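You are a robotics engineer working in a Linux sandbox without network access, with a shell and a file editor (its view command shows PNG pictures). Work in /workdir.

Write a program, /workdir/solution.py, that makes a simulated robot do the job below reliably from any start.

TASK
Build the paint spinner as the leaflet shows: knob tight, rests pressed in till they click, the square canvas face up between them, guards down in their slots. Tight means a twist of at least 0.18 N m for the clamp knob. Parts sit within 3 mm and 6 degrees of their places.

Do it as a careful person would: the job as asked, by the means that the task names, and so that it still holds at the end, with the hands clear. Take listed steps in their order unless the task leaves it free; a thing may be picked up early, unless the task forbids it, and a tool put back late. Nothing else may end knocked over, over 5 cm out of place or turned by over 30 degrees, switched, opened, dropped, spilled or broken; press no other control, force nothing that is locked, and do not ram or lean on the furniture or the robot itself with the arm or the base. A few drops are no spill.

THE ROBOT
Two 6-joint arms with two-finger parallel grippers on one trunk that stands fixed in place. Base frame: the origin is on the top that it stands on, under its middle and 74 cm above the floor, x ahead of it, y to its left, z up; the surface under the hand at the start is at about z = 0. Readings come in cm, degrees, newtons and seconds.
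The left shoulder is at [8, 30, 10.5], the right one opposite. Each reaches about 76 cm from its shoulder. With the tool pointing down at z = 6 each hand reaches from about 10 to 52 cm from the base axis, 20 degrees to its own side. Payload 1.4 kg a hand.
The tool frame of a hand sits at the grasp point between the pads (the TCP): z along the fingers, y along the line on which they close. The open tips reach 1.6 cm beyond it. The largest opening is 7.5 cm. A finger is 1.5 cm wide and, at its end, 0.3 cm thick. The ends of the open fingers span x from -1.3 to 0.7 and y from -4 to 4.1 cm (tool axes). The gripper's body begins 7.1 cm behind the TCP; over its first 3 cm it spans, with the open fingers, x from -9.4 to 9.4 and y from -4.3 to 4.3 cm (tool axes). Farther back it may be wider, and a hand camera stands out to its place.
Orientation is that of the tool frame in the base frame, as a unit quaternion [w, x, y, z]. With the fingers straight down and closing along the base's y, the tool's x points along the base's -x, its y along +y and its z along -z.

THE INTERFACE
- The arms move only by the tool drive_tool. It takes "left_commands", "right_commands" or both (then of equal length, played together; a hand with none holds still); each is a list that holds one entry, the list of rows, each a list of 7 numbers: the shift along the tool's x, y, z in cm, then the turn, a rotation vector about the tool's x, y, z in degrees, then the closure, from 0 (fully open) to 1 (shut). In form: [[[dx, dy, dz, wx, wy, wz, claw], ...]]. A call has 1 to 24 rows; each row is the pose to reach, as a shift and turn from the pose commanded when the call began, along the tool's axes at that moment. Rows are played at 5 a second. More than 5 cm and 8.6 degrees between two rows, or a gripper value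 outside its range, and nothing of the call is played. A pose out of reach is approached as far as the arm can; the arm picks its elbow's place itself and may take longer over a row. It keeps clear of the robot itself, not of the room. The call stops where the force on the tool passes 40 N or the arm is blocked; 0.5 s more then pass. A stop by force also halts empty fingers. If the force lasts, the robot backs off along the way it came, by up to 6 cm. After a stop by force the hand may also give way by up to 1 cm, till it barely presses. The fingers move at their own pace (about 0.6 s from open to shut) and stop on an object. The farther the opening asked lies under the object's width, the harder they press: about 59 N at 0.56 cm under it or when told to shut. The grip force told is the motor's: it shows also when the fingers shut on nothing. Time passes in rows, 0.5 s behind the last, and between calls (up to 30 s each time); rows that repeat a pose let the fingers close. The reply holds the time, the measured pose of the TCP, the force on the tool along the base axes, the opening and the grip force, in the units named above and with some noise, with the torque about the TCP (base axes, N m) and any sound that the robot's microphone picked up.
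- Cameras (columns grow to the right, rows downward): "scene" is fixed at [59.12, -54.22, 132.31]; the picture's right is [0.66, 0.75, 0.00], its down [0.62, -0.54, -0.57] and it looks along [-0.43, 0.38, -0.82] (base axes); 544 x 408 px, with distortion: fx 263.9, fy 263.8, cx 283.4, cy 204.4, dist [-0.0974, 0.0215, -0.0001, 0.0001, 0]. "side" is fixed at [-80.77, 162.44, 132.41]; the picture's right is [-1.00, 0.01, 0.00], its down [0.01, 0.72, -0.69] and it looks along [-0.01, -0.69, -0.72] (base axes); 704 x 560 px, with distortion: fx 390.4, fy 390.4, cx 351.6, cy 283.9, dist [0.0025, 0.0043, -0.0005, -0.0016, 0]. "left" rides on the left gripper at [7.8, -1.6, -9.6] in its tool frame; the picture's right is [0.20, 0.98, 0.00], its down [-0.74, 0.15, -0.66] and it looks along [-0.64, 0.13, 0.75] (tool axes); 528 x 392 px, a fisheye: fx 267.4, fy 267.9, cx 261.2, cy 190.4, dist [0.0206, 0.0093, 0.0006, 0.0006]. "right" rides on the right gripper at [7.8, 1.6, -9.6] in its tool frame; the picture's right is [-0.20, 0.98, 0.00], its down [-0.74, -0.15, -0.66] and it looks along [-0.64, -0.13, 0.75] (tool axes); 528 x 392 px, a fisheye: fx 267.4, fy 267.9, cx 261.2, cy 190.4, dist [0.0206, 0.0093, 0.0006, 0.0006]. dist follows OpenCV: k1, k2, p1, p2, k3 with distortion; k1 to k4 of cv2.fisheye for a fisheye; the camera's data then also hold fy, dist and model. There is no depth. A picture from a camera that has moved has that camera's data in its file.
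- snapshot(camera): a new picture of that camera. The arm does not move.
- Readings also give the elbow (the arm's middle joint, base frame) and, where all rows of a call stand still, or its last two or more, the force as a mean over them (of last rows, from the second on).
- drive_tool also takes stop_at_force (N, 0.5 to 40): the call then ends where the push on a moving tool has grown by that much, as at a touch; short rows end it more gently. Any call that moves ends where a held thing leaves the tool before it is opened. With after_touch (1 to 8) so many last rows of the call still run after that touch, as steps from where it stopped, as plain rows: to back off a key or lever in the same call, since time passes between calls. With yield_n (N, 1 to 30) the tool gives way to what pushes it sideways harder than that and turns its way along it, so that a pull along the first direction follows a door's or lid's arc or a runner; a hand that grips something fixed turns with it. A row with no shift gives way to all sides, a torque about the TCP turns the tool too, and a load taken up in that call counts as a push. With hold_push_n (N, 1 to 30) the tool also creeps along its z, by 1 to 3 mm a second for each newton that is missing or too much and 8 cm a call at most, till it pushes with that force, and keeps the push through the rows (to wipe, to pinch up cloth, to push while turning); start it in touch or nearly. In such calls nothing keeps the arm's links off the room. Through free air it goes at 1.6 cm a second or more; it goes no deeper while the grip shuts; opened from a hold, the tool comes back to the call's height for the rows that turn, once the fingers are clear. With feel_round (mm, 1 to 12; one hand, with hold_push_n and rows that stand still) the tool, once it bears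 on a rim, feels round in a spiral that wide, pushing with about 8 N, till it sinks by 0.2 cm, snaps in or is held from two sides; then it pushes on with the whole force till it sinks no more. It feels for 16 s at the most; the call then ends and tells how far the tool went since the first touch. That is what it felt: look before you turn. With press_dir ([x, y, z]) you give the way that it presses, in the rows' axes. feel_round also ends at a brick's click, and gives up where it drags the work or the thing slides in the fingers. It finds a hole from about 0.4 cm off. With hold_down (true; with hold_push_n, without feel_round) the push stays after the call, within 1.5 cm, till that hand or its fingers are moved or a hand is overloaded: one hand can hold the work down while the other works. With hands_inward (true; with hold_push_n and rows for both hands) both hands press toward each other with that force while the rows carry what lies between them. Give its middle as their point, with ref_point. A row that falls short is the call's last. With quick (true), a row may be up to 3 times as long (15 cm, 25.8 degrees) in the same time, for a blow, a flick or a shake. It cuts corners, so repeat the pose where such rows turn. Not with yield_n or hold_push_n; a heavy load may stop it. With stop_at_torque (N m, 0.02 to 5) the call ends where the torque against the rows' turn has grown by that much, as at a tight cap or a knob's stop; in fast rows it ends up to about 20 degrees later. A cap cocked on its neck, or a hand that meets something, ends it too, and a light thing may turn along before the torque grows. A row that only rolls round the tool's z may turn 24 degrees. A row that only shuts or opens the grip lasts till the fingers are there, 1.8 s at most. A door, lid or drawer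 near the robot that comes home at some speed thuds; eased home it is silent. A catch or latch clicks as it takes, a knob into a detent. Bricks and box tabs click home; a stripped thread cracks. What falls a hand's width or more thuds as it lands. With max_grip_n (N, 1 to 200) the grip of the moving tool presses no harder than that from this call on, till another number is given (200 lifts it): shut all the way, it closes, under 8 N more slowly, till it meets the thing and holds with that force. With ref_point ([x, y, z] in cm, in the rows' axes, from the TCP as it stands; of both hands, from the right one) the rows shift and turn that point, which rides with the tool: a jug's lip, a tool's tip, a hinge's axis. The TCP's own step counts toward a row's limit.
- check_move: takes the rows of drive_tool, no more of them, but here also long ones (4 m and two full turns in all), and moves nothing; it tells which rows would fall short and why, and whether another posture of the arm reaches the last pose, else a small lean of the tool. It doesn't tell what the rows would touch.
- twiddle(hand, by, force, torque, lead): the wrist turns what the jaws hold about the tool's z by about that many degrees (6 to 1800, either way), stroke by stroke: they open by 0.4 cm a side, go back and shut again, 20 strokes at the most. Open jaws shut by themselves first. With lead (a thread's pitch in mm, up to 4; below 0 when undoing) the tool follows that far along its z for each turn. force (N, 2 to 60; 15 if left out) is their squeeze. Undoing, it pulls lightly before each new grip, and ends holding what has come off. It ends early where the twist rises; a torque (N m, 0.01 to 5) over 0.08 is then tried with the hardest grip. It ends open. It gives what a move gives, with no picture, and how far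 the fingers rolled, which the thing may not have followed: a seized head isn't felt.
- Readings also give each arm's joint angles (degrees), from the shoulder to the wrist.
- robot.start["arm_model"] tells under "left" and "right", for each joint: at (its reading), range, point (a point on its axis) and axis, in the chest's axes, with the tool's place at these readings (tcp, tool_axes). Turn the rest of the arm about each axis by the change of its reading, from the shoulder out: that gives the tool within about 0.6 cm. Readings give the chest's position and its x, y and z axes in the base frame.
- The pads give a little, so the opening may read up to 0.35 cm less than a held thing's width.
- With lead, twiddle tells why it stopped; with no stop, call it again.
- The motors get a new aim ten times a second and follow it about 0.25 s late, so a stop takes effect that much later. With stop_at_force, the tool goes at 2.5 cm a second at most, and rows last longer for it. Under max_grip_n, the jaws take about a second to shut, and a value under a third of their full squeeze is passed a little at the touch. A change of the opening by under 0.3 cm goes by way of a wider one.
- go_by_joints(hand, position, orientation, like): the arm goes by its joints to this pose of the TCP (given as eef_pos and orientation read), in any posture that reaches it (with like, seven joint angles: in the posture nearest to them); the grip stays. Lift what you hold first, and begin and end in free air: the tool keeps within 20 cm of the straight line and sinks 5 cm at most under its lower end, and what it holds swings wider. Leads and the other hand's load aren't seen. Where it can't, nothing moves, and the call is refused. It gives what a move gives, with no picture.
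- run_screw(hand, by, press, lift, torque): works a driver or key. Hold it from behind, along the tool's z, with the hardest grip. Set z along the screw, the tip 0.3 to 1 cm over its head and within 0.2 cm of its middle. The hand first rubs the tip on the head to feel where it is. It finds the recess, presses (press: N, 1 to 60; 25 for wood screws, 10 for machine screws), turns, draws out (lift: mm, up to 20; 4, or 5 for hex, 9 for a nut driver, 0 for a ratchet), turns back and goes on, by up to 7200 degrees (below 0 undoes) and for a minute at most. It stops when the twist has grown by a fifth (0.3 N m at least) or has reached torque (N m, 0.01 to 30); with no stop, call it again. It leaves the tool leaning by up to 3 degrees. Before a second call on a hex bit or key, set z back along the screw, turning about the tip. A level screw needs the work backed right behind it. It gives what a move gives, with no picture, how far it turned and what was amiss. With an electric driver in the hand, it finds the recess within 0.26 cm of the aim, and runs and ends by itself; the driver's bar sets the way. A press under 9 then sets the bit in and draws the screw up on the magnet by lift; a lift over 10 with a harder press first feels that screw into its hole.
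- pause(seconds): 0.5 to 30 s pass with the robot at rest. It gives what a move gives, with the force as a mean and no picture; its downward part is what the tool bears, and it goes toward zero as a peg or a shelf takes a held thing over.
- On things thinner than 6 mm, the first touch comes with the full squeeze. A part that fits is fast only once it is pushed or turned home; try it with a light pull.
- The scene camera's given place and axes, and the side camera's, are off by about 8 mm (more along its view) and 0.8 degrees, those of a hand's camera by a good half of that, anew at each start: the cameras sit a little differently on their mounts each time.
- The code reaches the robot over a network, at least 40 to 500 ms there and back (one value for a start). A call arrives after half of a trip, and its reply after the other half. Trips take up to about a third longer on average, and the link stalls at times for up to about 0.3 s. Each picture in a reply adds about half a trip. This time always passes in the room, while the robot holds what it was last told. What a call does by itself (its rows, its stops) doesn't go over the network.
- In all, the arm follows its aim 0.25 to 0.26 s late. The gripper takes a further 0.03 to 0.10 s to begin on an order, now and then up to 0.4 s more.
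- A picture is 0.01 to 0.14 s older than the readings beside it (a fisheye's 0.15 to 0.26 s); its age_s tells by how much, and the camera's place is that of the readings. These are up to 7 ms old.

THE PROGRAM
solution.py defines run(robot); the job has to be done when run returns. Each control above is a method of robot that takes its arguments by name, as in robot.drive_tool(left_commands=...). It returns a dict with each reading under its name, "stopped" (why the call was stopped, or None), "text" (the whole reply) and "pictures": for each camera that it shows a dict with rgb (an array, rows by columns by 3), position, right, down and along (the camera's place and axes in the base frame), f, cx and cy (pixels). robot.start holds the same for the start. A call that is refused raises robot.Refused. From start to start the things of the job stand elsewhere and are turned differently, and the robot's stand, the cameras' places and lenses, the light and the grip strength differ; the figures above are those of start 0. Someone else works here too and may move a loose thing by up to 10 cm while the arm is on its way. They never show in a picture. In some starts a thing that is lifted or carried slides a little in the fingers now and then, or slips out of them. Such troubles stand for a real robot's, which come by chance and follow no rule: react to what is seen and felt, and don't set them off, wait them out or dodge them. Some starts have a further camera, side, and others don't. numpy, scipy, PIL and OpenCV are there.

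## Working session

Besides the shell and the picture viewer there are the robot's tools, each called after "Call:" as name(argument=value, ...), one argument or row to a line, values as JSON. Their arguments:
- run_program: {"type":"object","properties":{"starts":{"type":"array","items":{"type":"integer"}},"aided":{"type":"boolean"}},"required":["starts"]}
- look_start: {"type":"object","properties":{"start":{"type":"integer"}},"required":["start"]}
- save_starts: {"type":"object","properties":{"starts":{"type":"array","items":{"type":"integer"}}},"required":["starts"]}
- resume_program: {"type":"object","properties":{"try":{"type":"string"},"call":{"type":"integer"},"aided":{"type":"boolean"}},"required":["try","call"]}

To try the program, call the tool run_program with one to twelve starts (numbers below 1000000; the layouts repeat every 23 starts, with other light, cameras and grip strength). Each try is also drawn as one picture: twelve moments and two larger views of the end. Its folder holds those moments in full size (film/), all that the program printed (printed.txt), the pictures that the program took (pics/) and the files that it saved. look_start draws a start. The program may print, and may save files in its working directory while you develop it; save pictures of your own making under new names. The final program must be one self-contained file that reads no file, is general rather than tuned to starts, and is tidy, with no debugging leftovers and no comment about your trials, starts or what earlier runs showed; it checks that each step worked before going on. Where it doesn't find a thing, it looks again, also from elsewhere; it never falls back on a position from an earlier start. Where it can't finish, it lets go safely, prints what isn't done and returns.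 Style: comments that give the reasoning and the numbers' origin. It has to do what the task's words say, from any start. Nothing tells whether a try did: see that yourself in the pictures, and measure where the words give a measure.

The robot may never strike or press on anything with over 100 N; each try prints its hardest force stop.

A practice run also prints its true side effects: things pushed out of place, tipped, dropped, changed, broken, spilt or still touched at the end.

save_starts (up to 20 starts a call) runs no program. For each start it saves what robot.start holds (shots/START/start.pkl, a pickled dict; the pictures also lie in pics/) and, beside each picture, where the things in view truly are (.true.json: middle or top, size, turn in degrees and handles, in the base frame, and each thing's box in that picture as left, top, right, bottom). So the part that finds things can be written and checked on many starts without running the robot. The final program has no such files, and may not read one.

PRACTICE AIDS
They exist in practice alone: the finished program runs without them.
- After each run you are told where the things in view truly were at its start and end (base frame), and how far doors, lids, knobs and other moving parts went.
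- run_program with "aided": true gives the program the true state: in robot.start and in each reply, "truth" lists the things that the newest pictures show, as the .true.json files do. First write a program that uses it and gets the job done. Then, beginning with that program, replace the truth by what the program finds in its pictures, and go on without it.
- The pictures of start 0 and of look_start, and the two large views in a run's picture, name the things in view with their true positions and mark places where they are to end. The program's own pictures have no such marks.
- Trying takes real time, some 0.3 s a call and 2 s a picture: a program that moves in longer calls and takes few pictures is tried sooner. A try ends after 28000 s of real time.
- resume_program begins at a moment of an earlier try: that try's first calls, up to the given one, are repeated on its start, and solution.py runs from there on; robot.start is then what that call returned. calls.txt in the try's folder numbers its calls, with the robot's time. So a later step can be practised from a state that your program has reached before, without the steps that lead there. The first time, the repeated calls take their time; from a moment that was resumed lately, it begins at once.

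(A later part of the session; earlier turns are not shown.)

```bash
cd /workdir && ls dev dev/src dev/x && wc -l dev/src/*.py
```

```text
dev:
S.pkl
a.png
all.py
b.png
ba1.pkl
ba2.pkl
build.py
c.png
collect.py
data
ed.py
fake.py
fits
g.sh
grab.py
harness.py
lg.py
lib.py
moves.py
n.sh
refusals.py
replay.py
rp.py
src
src_022
src_023
src_old
st.py
t1.py
t1.txt
t10.py
t11.py
t12.py
t13.py
t2.py
t3.py
t4.py
t5.py
t6.py
t7.py
t8.py
t9.py
tr.py
two.sh
x

dev/src:
10_geom.py
20_arm.py
30_view.py
40_parts.py
50_bench.py
60_hands.py
70_build.py

dev/x:
ba1.py
ba2.py
ba3.py
ba4.py
ba5.py
ba6.py
ba7.py
cam0.py
close.py
e1.py
e10.py
e11.py
e12.py
e2.py
e3.py
e4.py
e5.py
e6.py
e7.py
e8.py
e9.py
fing.py
full.py
lib0.py
mix.py
noclose.py
   229 dev/src/10_geom.py
   358 dev/src/20_arm.py
   276 dev/src/30_view.py
   285 dev/src/40_parts.py
   403 dev/src/50_bench.py
   435 dev/src/60_hands.py
   463 dev/src/70_build.py
  2449 total
```

```bash
cd /workdir && cat dev/src/70_build.py
```

```text
# ---------------------------------------------------------------- building

CANTS = (0, -7, 7, -14, 14)


class Builder(Hands):
    """The leaflet's steps."""

    def steps(self):
        bearing, spacer = BEARING.size[2], SPACER.size[2]
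        on_pin = [("lower bearing", BEARING, SEAT_Z), ("spacer", SPACER, SEAT_Z + bearing),
                  ("upper bearing", BEARING, SEAT_Z + bearing + spacer), ("hub", HUB, HUB_Z)]
        return ([(name, functools.partial(self.plan_round, kind, z, PIN_TOP), self.insert) for name, kind, z in on_pin]
                + [("black arm", self.plan_black_arm, self.insert), ("orange arm", self.plan_orange_arm, self.insert),
                   # The knob slips 6 mm over the stud before its thread takes.
                   ("knob", functools.partial(self.plan_round, KNOB, STUD_TOP - 0.6, STUD_TOP), self.screw_on)]
                + [(f"rest {n}", self.plan_rest, self.press_in) for n in (1, 2, 3, 4)]
                + [("canvas", self.plan_canvas, self.lay_canvas)]
                + [(f"guard {n}", self.plan_guard, self.slot_in) for n in (1, 2, 3, 4)])

    def install(self, plan, finish):
        """One step: takes a part, puts it in and looks whether it sits right. After a mishap it begins anew."""
        troubles = ["it does not stay in its place"]
        for _ in range(10):
            hold = None
            try:
                hold = plan()
                note('==', hold.thing.name, hold.arm.hand, hold.cost, hold.taking[:3, 2], hold.taking[:3, 3], hold.opening, rel(self, hold.goal))
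                is_new, hold.thing.is_built_in = not hold.thing.is_built_in, False
                self.take(hold)
                self.carry(hold)
                (finish if hold.seat.is_final else self.set_down)(hold)
                self.let_go(hold)
                self.free_helper()
                if hold.seat.is_final and self.confirm(hold) and is_new:
                    return
            except Trouble as trouble:
                note('TROUBLE', repr(trouble))
                self.recover(hold, trouble)
                troubles.append(str(trouble))
                if not hold and troubles.count(str(trouble)) > 2:
                    break
        raise Trouble(troubles[-1])

    def recover(self, hold, trouble):
        """Empties the hands, draws them back, and looks at what has become of the part."""
        self.free_helper()
        if not hold:
            return
        arm, is_lost = hold.arm, isinstance(trouble, Lost)
        if len(arm.load) and not is_lost:
            try:
                self.put_back(hold)
            except Lost:
                is_lost = True
        arm.load, last_held = NO_LOAD, arm.tool()[:3, 3]
        with contextlib.suppress(Trouble):
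            arm.grip(min(hold.opening, arm.width + 1))
            arm.retreat(3.5)
            arm.retreat(0, 5)
        hold.thing.is_sure &= isinstance(trouble, OutOfReach)
        if is_lost:
            self.look_again(np.array([hold.source[:3, 3], last_held]))
        for thing in self.loose(hold.kind):
            if norm(thing.pose[:3, 3] - hold.source[:3, 3]) < 1:
                thing.bad_grasps = hold.thing.bad_grasps + [hold.source @ hold.taking]

    def confirm(self, hold):
        """Whether the cameras find the part in its place. If they don't at once, they look from elsewhere."""
        thing = hold.thing
        thing.is_built_in = True
        views = self.look_at_base(hold.arm)
        for _ in range(3):
            self.sight_cross(views, self.arms)
            home = thing.pose
            pose, score = self.fit_built(thing, home, views, self.arms)
            note('confirm', thing.name, score, rel(self, pose), tell(thing.kind))
            if score > 0.25 and norm((pose - home)[:3, 3]) < 0.6 and tilt(pose) < 4:
                return True
            views = [self.anchored(view) for view in self.look_closely(thing, 2)]
        self.put(thing, None)
        self.look_again(np.array([thing.middle, hold.source[:3, 3]]))
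        return False

    def plan_way(self, thing, seat):
        """A hold that brings a thing into its seat. Where there is none, it is first laid on a free spot
        in front of the robot, turned about as it is to end, where either hand can take it anew."""
        # How near to itself the robot goes is known to half a cm. Asking for too much only makes it stop short.
        for cants, caution, bearable in (((0,), 0.3, 4), (CANTS, 0.3, 12), (CANTS, -0.1, 12), (CANTS, -0.5, np.inf)):
            self.left.caution = self.right.caution = caution
            hold = self.plan_hold(thing, seat, None, cants)
            if hold and hold.cost < bearable:
                break
        if not hold:
            kind, balls = thing.kind, thing.kind.balls()[:, :3]
            x, y, yaw = grid([17, 21, 25], range(-24, 13, 6), range(0, 360, 30)).T
            places = upright(np.c_[x, y, 0 * x], yaw)
            gaps = np.min([solid.distance(place(places, balls)).min(1) for name, solid in self.solids.items()
                           if not name.startswith(("bench", "clutter", thing.name))], 0)
            askew = np.abs(wrap(yaw - heading((seat.frame @ seat.places[seat.costs.argmin()])[:3, 0]), 180))
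            costs = askew / 20 * (not kind.is_round) + 3 * ramp(gaps, 6, 2)
            places = inverse(self.base) @ places[gaps > 2]
            hold = len(places) and self.plan_hold(thing, Seat(self, None, places, 1, costs[gaps > 2], False), None, CANTS)
        if not hold:
            raise Trouble(f"no hand can take the {thing.kind.name}")
        return hold

    # Bearings, spacer, hub and arms

    def plan_round(self, kind, z, top):
        return self.plan_way(self.find(kind), Seat(self, None, shift(z * UP) @ symmetries(kind), top - z))

    def plan_black_arm(self):
        """It may lie at any turn, so one is chosen at which the orange arm is easy to lay across it."""
        black, orange = self.find(BLACK_ARM), self.find(ORANGE_ARM)
        places = upright(ARM_Z * UP, np.arange(0, 360, 15))
        holds = [self.plan_hold(orange, Seat(self, None, spot @ turn(2, [90, 270]), 2)) for spot in places[:12]]
        costs = [hold.cost if hold else 8 for hold in holds]
        return self.plan_way(black, Seat(self, None, places, STUD_TOP - ARM_Z, costs * 2))

    def plan_orange_arm(self):
        seat = Seat(self, self.built(BLACK_ARM)[0], upright(ARM_Z * UP, [90, 270]), STUD_TOP - ARM_Z - MOUTH[ORANGE_ARM])
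        return self.plan_way(self.find(ORANGE_ARM), seat)

    # The knob

    @staticmethod
    def can_turn_knob(arm, q):
        is_free = room_in_joints(q) > 3
        if is_free.any():
            is_free[is_free] = arm.clearance(q[is_free], 4.4, NO_LOAD, ("hub", "black", "orange", "knob", "other arm")) > 0.7
        return is_free

    def knob_stroke(self, arm, knob, holdings):
        """The longest clockwise turn of the knob that the arm can make with any of these grips, as tool poses."""
        tools = knob @ turn(2, np.arange(355, -180, -5))[None] @ holdings[:, None]
        q = arm.joints_for(tools)
        is_free = self.can_turn_knob(arm, q)
        strokes = [(i, first, min(first + 34, run.stop)) for i, row in enumerate(is_free)
                   for (run,) in ndimage.find_objects(ndimage.label(row)[0]) for first in range(run.start, run.stop)]
        i, first, last = max(strokes, key=lambda s: s[2] - s[1] - np.ptp(q[s[0], s[1]:s[2], :5], axis=0).sum() / 40
                             - np.abs(q[s[0], s[1]:s[2], 5]).max() / 40)
        return tools[i, first:last]

    def block_cross(self, arm, sweep):
        """The hub spins freely, so the free hand's shut fingers go down between two arms of the cross.
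        It leans far out, to stay clear of the other arm in all the postures of `sweep`."""
        draw, count = self.rng.uniform, 4000
        around = draw(-180, 180, count)
        tips = place(self.base @ turn(2, around), [7, 0, ARM_Z - 0.1])
        inward = heading(self.base[:3, 3] - tips)
        tools = shift(tips) @ hand_down(draw(-180, 180, count), draw(30, 75, count), inward + draw(-50, 50, count)) @ shift(-1.5 * UP)
        series = np.stack([tools, tools @ shift(-2 * UP), tools @ shift(-5 * UP)], 1)
        q = arm.joints_for(series)
        good = np.flatnonzero(room_in_joints(q).min(1) > 3)[:400]
        gaps = arm.clearance(q[good], 0.1, ignore=["other arm"]).min(1)
        good, gaps = good[gaps > 0.6], gaps[gaps > 0.6]
        if not len(good):
            raise Trouble("the free hand cannot reach the cross")
        own, own_radii = arm.balls(q[good][:, ::2], 0.1)
        apart = np.min([arm.other.gap_to(own, own_radii, posture) for posture in sweep], (0, 2))
        best = (np.minimum(gaps, 1.5) + np.minimum(apart, 3) - np.abs(q[good, 0] - arm.q).max(1) / 300).argmax()
        note('block', len(good), gaps[best], apart[best], q[good[best], 0])
        arm.travel(q[good[best], 2], 0.1)
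        arm.is_busy = True
        arm.straight(tools[good[best]], 1.2, 2)

    def free_helper(self):
        """The hand that has kept the cross still lets go of it."""
        for arm in self.arms:
            if arm.is_busy:
                arm.is_busy = False
                if arm.width > 1:
                    arm.ease()
                    arm.grip(4.2)
                arm.retreat(4.5)

    def screw_on(self, hold):
        """Runs the knob down its 6.4 turns, stroke by stroke, and then twists it tight. Until it clamps the arms,
        only the friction of a 12 N push (8 mm too deep) keeps the hub from turning along."""
        self.insert(hold)
        arm, knob = hold.arm, upright(hold.pose[:3, 3])
        first = knob @ turn(2, -np.arange(0, 170, 5)) @ inverse(knob) @ arm.tool(arm.aim)
        first = first[:max(2, np.minimum.accumulate(self.can_turn_knob(arm, arm.joints_for(first))).sum())]
        stroke = self.knob_stroke(arm, knob, side_grasps(KNOB)[0][12:21])
        note('stroke', len(first), len(stroke), stroke[0][:3, 2], arm.joints_for(stroke[[0, -1]]))
        self.block_cross(arm.other, arm.joints_for(np.vstack([first[::3], stroke[::3], stroke[-1:]])))
        arm.load, turned, is_down = NO_LOAD, 0, False
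        while turned < 4500:
            tools = shift(-min(PITCH * turned / 360, 0.8) * UP) @ (stroke if turned else first)
            if turned:
                self.regrip_knob(arm, tools)
            rows = arm.joints_for(shift(-0.8 * UP) @ tools)
            turned += 5 * (len(tools) - 1)
            if is_down:
                # Friction puts the torque reading out by 0.1 N m, and part of the twist is lost under
                # the knob, so it is taken to 0.4 N m for the 0.18 that are asked.
                for row in rows[1:]:
                    arm.follow([row], 1, 0)
                    note(' twist', sense(arm), tell(KNOB, BLACK_ARM, HUB))
                    if abs(arm.torque[2]) > 0.4:
                        return arm.ease()
            else:
                # Near the end the strokes are slower, so that the stop does not come too late.
                stride = 3 if turned < 1900 else 2
                is_down = arm.follow(np.vstack([rows[1::stride], rows[-1]]), 0, 0, stop_at_torque=0.15, quick=True)
            note(' turned', turned, arm.tool()[2, 3], sense(arm), tell(KNOB, BLACK_ARM, HUB))
        raise Trouble("the knob does not come tight")

    def regrip_knob(self, arm, tools):
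        """Takes the push off, opens, rolls back along a stroke and shuts again."""
        if arm.is_adrift:
            arm.ease()
            arm.grip(4.4)
            arm.retreat(2.5)
        else:
            arm.follow([arm.joints_for(shift(0.8 * UP) @ arm.tool(arm.aim))] * 3, 0, [0, 0, 4.4])
        back = arm.joints_for(tools[::-1])
        back = back[np.abs(back[:, 5] - arm.aim[5]).argmin():]
        rows = np.vstack([back[1::3], back[-1], back[-1], back[-1]])
        arm.follow(rows, 0, np.r_[np.full(len(rows) - 1, 4.4), 0], quick=True, max_grip_n=30)

    def turn_cross(self, angle):
        """Turns the finished cross by its knob."""
        if not angle:
            return
        holdings = (symmetries(KNOB)[:, None] @ side_grasps(KNOB)[0][12:21]).reshape(-1, 1, 4, 4)
        arc = turn(2, np.linspace(0, angle, int(abs(angle) / 7) + 3))
        back = shift(-3 * UP)

        def knob():
            return upright([*self.built(ORANGE_ARM)[0].pose[:2, 3], KNOB_Z])

        costs = []
        for arm in self.arms:
            start, end = knob() @ holdings, knob() @ arc[-1] @ holdings
            costs.append(self.strain(arm, np.hstack([start, start @ back]), 4.8)
                         + self.strain(arm, np.hstack([knob() @ arc[::4] @ holdings, end, end @ back]), 4.8,
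                                       ("black", "orange", "rest")))
        i, j = np.unravel_index(np.argmin(costs), np.shape(costs))
        if np.isinf(costs[i][j]):
            if abs(angle) < 30:
                raise Trouble("no hand can turn the cross")
            return self.turn_cross(angle / 2) or self.turn_cross(angle / 2)
        arm = self.arms[i]
        self.grip_cross(arm, lambda: knob() @ holdings[j, 0], 15)
        arm.follow(arm.paced(arm.joints_for(knob() @ arc @ holdings[j, 0]), 2), 1)
        self.spin(angle)
        self.free_helper()

    def grip_cross(self, arm, tool, force):
        """Grips the cross at the pose that the function `tool` gives, after a last look at how it stands."""
        arm.travel(arm.joints_for(tool() @ shift(-3 * UP)), 4.8, 3, [arm.joints_for(tool())])
        arm.accept_position()
        planned = tool()
        self.sight_cross(self.look_at_base(arm), self.arms)
        if norm((tool() - planned)[:3, 3]) > 1.5:
            raise Trouble("the cross does not stand as it did")
        arm.is_busy = True
        arm.straight(tool(), 0.7, 2)
        arm.settle(tool(), UP, 0.12, 2)
        if not 2.2 < arm.grip(0, force) < 3.4:
            raise Trouble(f"the fingers shut to {arm.width} cm on the cross")
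        note('cross gripped', arm.hand, sense(arm), tell(ORANGE_ARM))

    # The rests

    def has_rest(self, pose):
        return any(norm(rest.pose[:3, 3] - pose[:3, 3]) < 2 for rest in self.built(REST))

    def steadying(self, number):
        """Tool poses that grip the cross at its hole of this number: by the rest there, or by the arm's end."""
        hole = self.holes()[number][2]
        sides = upright((0.1 if self.has_rest(hole) else -1.4) * UP, [[0], [180]])
        return (hole @ sides @ side_grasps(REST)[0][8:23]).reshape(-1, 4, 4)

    def plan_rest(self):
        """The cross spins at a touch, and the hub tips by 15 degrees on its bearings if one end is pushed down.
        So the cross is turned till one hand can hold the end opposite a free hole for the other."""
        rest, options, tried = self.find(REST), [], []
        for angle in range(-180, 180, 15):
            self.spin(angle)
            for helper, (number, (_, _, hole)) in itertools.product(self.arms, enumerate(self.holes())):
                away = hole[:3, 0] @ unit(hole[:3, 3] - helper.foot)
                if away > 0.2 and not self.has_rest(hole):
                    tools = self.steadying(number ^ 1)[:, None]
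                    costs = self.strain(helper, tools @ shift(np.outer([0, -1.5, -3], UP)), 4.8) + 3 * tools[:, 0, 2, 2]
                    cost = costs.min() - 2 * away + bool(angle) + abs(angle) / 200 + norm(rest.middle - helper.other.foot) / 8
                    options.append((cost, angle, number, costs.argmin(), helper))
            self.spin(-angle)
        for cost, angle, number, grasp, helper in sorted(options, key=lambda option: option[0]):
            if cost + 0.5 >= min([np.inf] + [option[0] for option in tried]):
                break
            self.spin(angle)
            present, helper.q, helper.is_busy = helper.q, helper.joints_for(self.steadying(number ^ 1)[grasp]), True
            hold = self.plan_hold(rest, self.rest_seat(number), [helper.other])
            helper.q, helper.is_busy = present, False
            self.spin(-angle)
            if hold:
                tried.append((cost + hold.cost, angle, number, grasp, hold))
        if not tried:
            raise Trouble("no hand can bring a rest to the cross")
        cost, angle, number, grasp, hold = min(tried, key=lambda option: option[0])
        note('steady', len(tried), cost, angle, number, grasp)
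        self.turn_cross(angle)
        self.grip_cross(hold.arm.other, lambda: self.steadying(number ^ 1)[grasp], 50)
        return self.plan_hold(rest, hold.seat, [hold.arm]) or hold

    def rest_seat(self, number):
        carrier, end, _ = self.holes()[number]
        return Seat(self, carrier, turn(2, end) @ shift([HOLE_AT, 0, KNOB_Z]) @ symmetries(REST), -MOUTH[REST])

    def bear_down(self, force):
        """Both hands push straight down with this force, at the same time."""
        rows = {}
        for arm in self.arms:
            goal = arm.aim + arm.droop + arm.pushing(-force * UP)
            rows.update(arm.rows(np.linspace(arm.command, goal, 5)[[1, 2, 3, 4, 4, 4]], [0] * 6))
        reply = self.robot.drive_tool(**rows)
        for arm in self.arms:
            arm.take_readings(reply)
            if reply["stopped"]:
                arm.forget_command()
        note('bear', force, *[(sense(arm), (arm.tool() - arm.tool(arm.aim))[:3, 3]) for arm in self.arms], tell(ORANGE_ARM, REST))

    def press_in(self, hold):
        """Feels the peg into its hole and presses till it clicks, while the other hand balances the cross."""
        arm = hold.arm
        arm.heard_click = False
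        for _ in range(4):
            self.hover(hold)
            self.slide(hold, hold.seat.depth - 0.1)
            self.bear_down(7)
            is_in = arm.heard_click or self.feel(hold) or hold.height < 0.5
            for force in (13, 19, 25):
                if is_in and not arm.heard_click:
                    self.bear_down(force)
            self.bear_down(0)
            if arm.heard_click:
                return arm.ease()
            self.slide(hold, hold.seat.depth + 2.5, 0.7)
            arm.accept_position()
        raise Trouble("the rest does not click")

    # Canvas and guards

    def plan_canvas(self):
        """The canvas is held by an edge with a nearly level hand, so the cross is turned to suit that hand."""
        canvas, options = self.find(CANVAS), []
        seat = Seat(self, self.built(ORANGE_ARM)[0], shift(CANVAS_Z * UP) @ symmetries(CANVAS), 1.2)
        for angle in range(-40, 50, 10):
            self.spin(angle)
            hold = self.plan_hold(canvas, seat)
            options.append((hold.cost + 0.3 * bool(angle) if hold else np.inf, angle))
            self.spin(-angle)
        note('canvas', options)
        self.turn_cross(min(options)[1])
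        hold = self.plan_hold(canvas, seat)
        if not hold:
            raise Trouble("no hand can take the canvas")
        return hold

    def lay_canvas(self, hold):
        """The far edge goes down between the pins first. Then the hand sinks as it opens, and the canvas lies flat."""
        arm = hold.arm
        self.hover(hold)
        self.slide(hold, -0.15)
        raised = place(hold.pose, hold.holding[:3, 3])[2] - hold.holding[2, 3] - CANVAS_Z
        arm.grip(grip_width(CANVAS) + 0.5)
        arm.straight(shift(-max(raised, 0.05) * UP) @ arm.tool(arm.aim), 0.25, 1)

    def plan_guard(self):
        """The wrists' stops leave few ways into the far slots, and guards in the stand or in other slots bar some.
        So the whole series of moves is searched, best first. A guard may go on from one slot to another,
        by another grip or the other hand."""
        self.find(GUARD)
        guards = [thing for thing in self.things if thing.kind is GUARD]
        slots = turn(2, [0, 90, 180, 270]) @ upright([SLOT_AT, 0, TRAY_Z], 90)
        places = np.array([*self.base @ slots, *(guard.pose for guard in guards)])
        start = tuple(int(np.argmax(norm((places - guard.pose)[:, :3, 3]) < 1.5)) for guard in guards)

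        def arrange(state):
            for guard, number in zip(guards, state):
                guard.is_built_in = number < 4
                self.put(guard, places[number])

        queue, seen, first = [(0, start, None)], set(), None
        while queue:
            cost, state, first = heapq.heappop(queue)
            if max(state) < 4:
                break
            if frozenset(state) not in seen:
                seen.add(frozenset(state))
                arrange(state)
                for i, slot in itertools.product(range(len(guards)), set(range(4)) - set(state)):
                    then = state[:i] + (slot,) + state[i + 1:]
                    seat = Seat(self, None, slots[slot] @ symmetries(GUARD), POST_TOP - TRAY_Z)
                    hold = frozenset(then) not in seen and self.plan_hold(guards[i], seat)
                    if hold:
                        heapq.heappush(queue, (cost + hold.cost + (3 if state[i] < 4 else -5), then, first or hold))
        arrange(start)
        note('guards', start, state, len(seen))
        if not first:
            raise Trouble("no hand can bring a guard to a free slot")
        return first

    @staticmethod
    def has_followed(hold, slack):
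        """Whether both lower corners of a guard have gone down with the command. If one has not, the guard
        is circled on it. The wrist takes up half of those 9 mm, at under 3 N, which leaves the base standing."""
        arm, corners = hold.arm, place(hold.in_tool, grid([-10.8, 10.8], [0], [0]))
        tool, radii = arm.tool(arm.aim), np.r_[np.linspace(0.3, 0.9, 17), 0.4, 0]

        def lag():
            note(' lag', place(arm.tool() - tool, corners)[:, 2], sense(arm), tell(GUARD))
            return place(arm.tool() - tool, corners)[:, 2].max()

        if lag() > slack:
            circles = place(turn(2, 45 * np.arange(len(radii))), [1, 0, 0]) * radii[:, None]
            arm.follow(arm.joints_for(shift(circles) @ tool), 1)
        return lag() < slack

    def slot_in(self, hold):
        """Lowers a guard by stages. If one end bore on its post, a long push would not end by force:
        the wrist would give way and the guard would swing down between the posts."""
        arm, depth = hold.arm, hold.seat.depth
        for attempt in range(6):
            self.hover(hold, 0.55)
            for deep in (0.6, 1.4, 3, depth - 0.2):
                if deep < 2:
                    self.slide(hold, depth - deep)
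                else:
                    self.aim(hold)
                    if tilt(hold.pose) > 3.5:
                        break
                    arm.straight(hold.tool_at(depth - deep), 0.5, 2)
                if not self.has_followed(hold, 0.25 + 0.1 * deep):
                    break
            else:
                return self.set_down(hold)
            arm.straight(shift((deep + 2) * UP) @ arm.tool(arm.aim), 0.7, 2)
            arm.accept_position()
            self.post_watcher(hold, attempt % 2)
        raise Trouble("the guard does not go into its slots")


def run(robot):
    builder = Builder(robot)
    steps = builder.steps()
    try:
        builder.survey()
        while steps:
            builder.install(*steps[0][1:])
            checkpoint('done ' + steps[0][0], builder)
            steps.pop(0)
    except (Trouble, robot.Refused) as trouble:
        print(f"Stopped: {trouble}. Not done: {', '.join(name for name, *_ in steps)}.")
    for arm in sorted(builder.arms, key=lambda arm: -arm.tool()[2, 3]):
        try:
            arm.park()
        except (Trouble, robot.Refused) as trouble:
            print(f"The {arm.hand} arm is not parked: {trouble}.")
```

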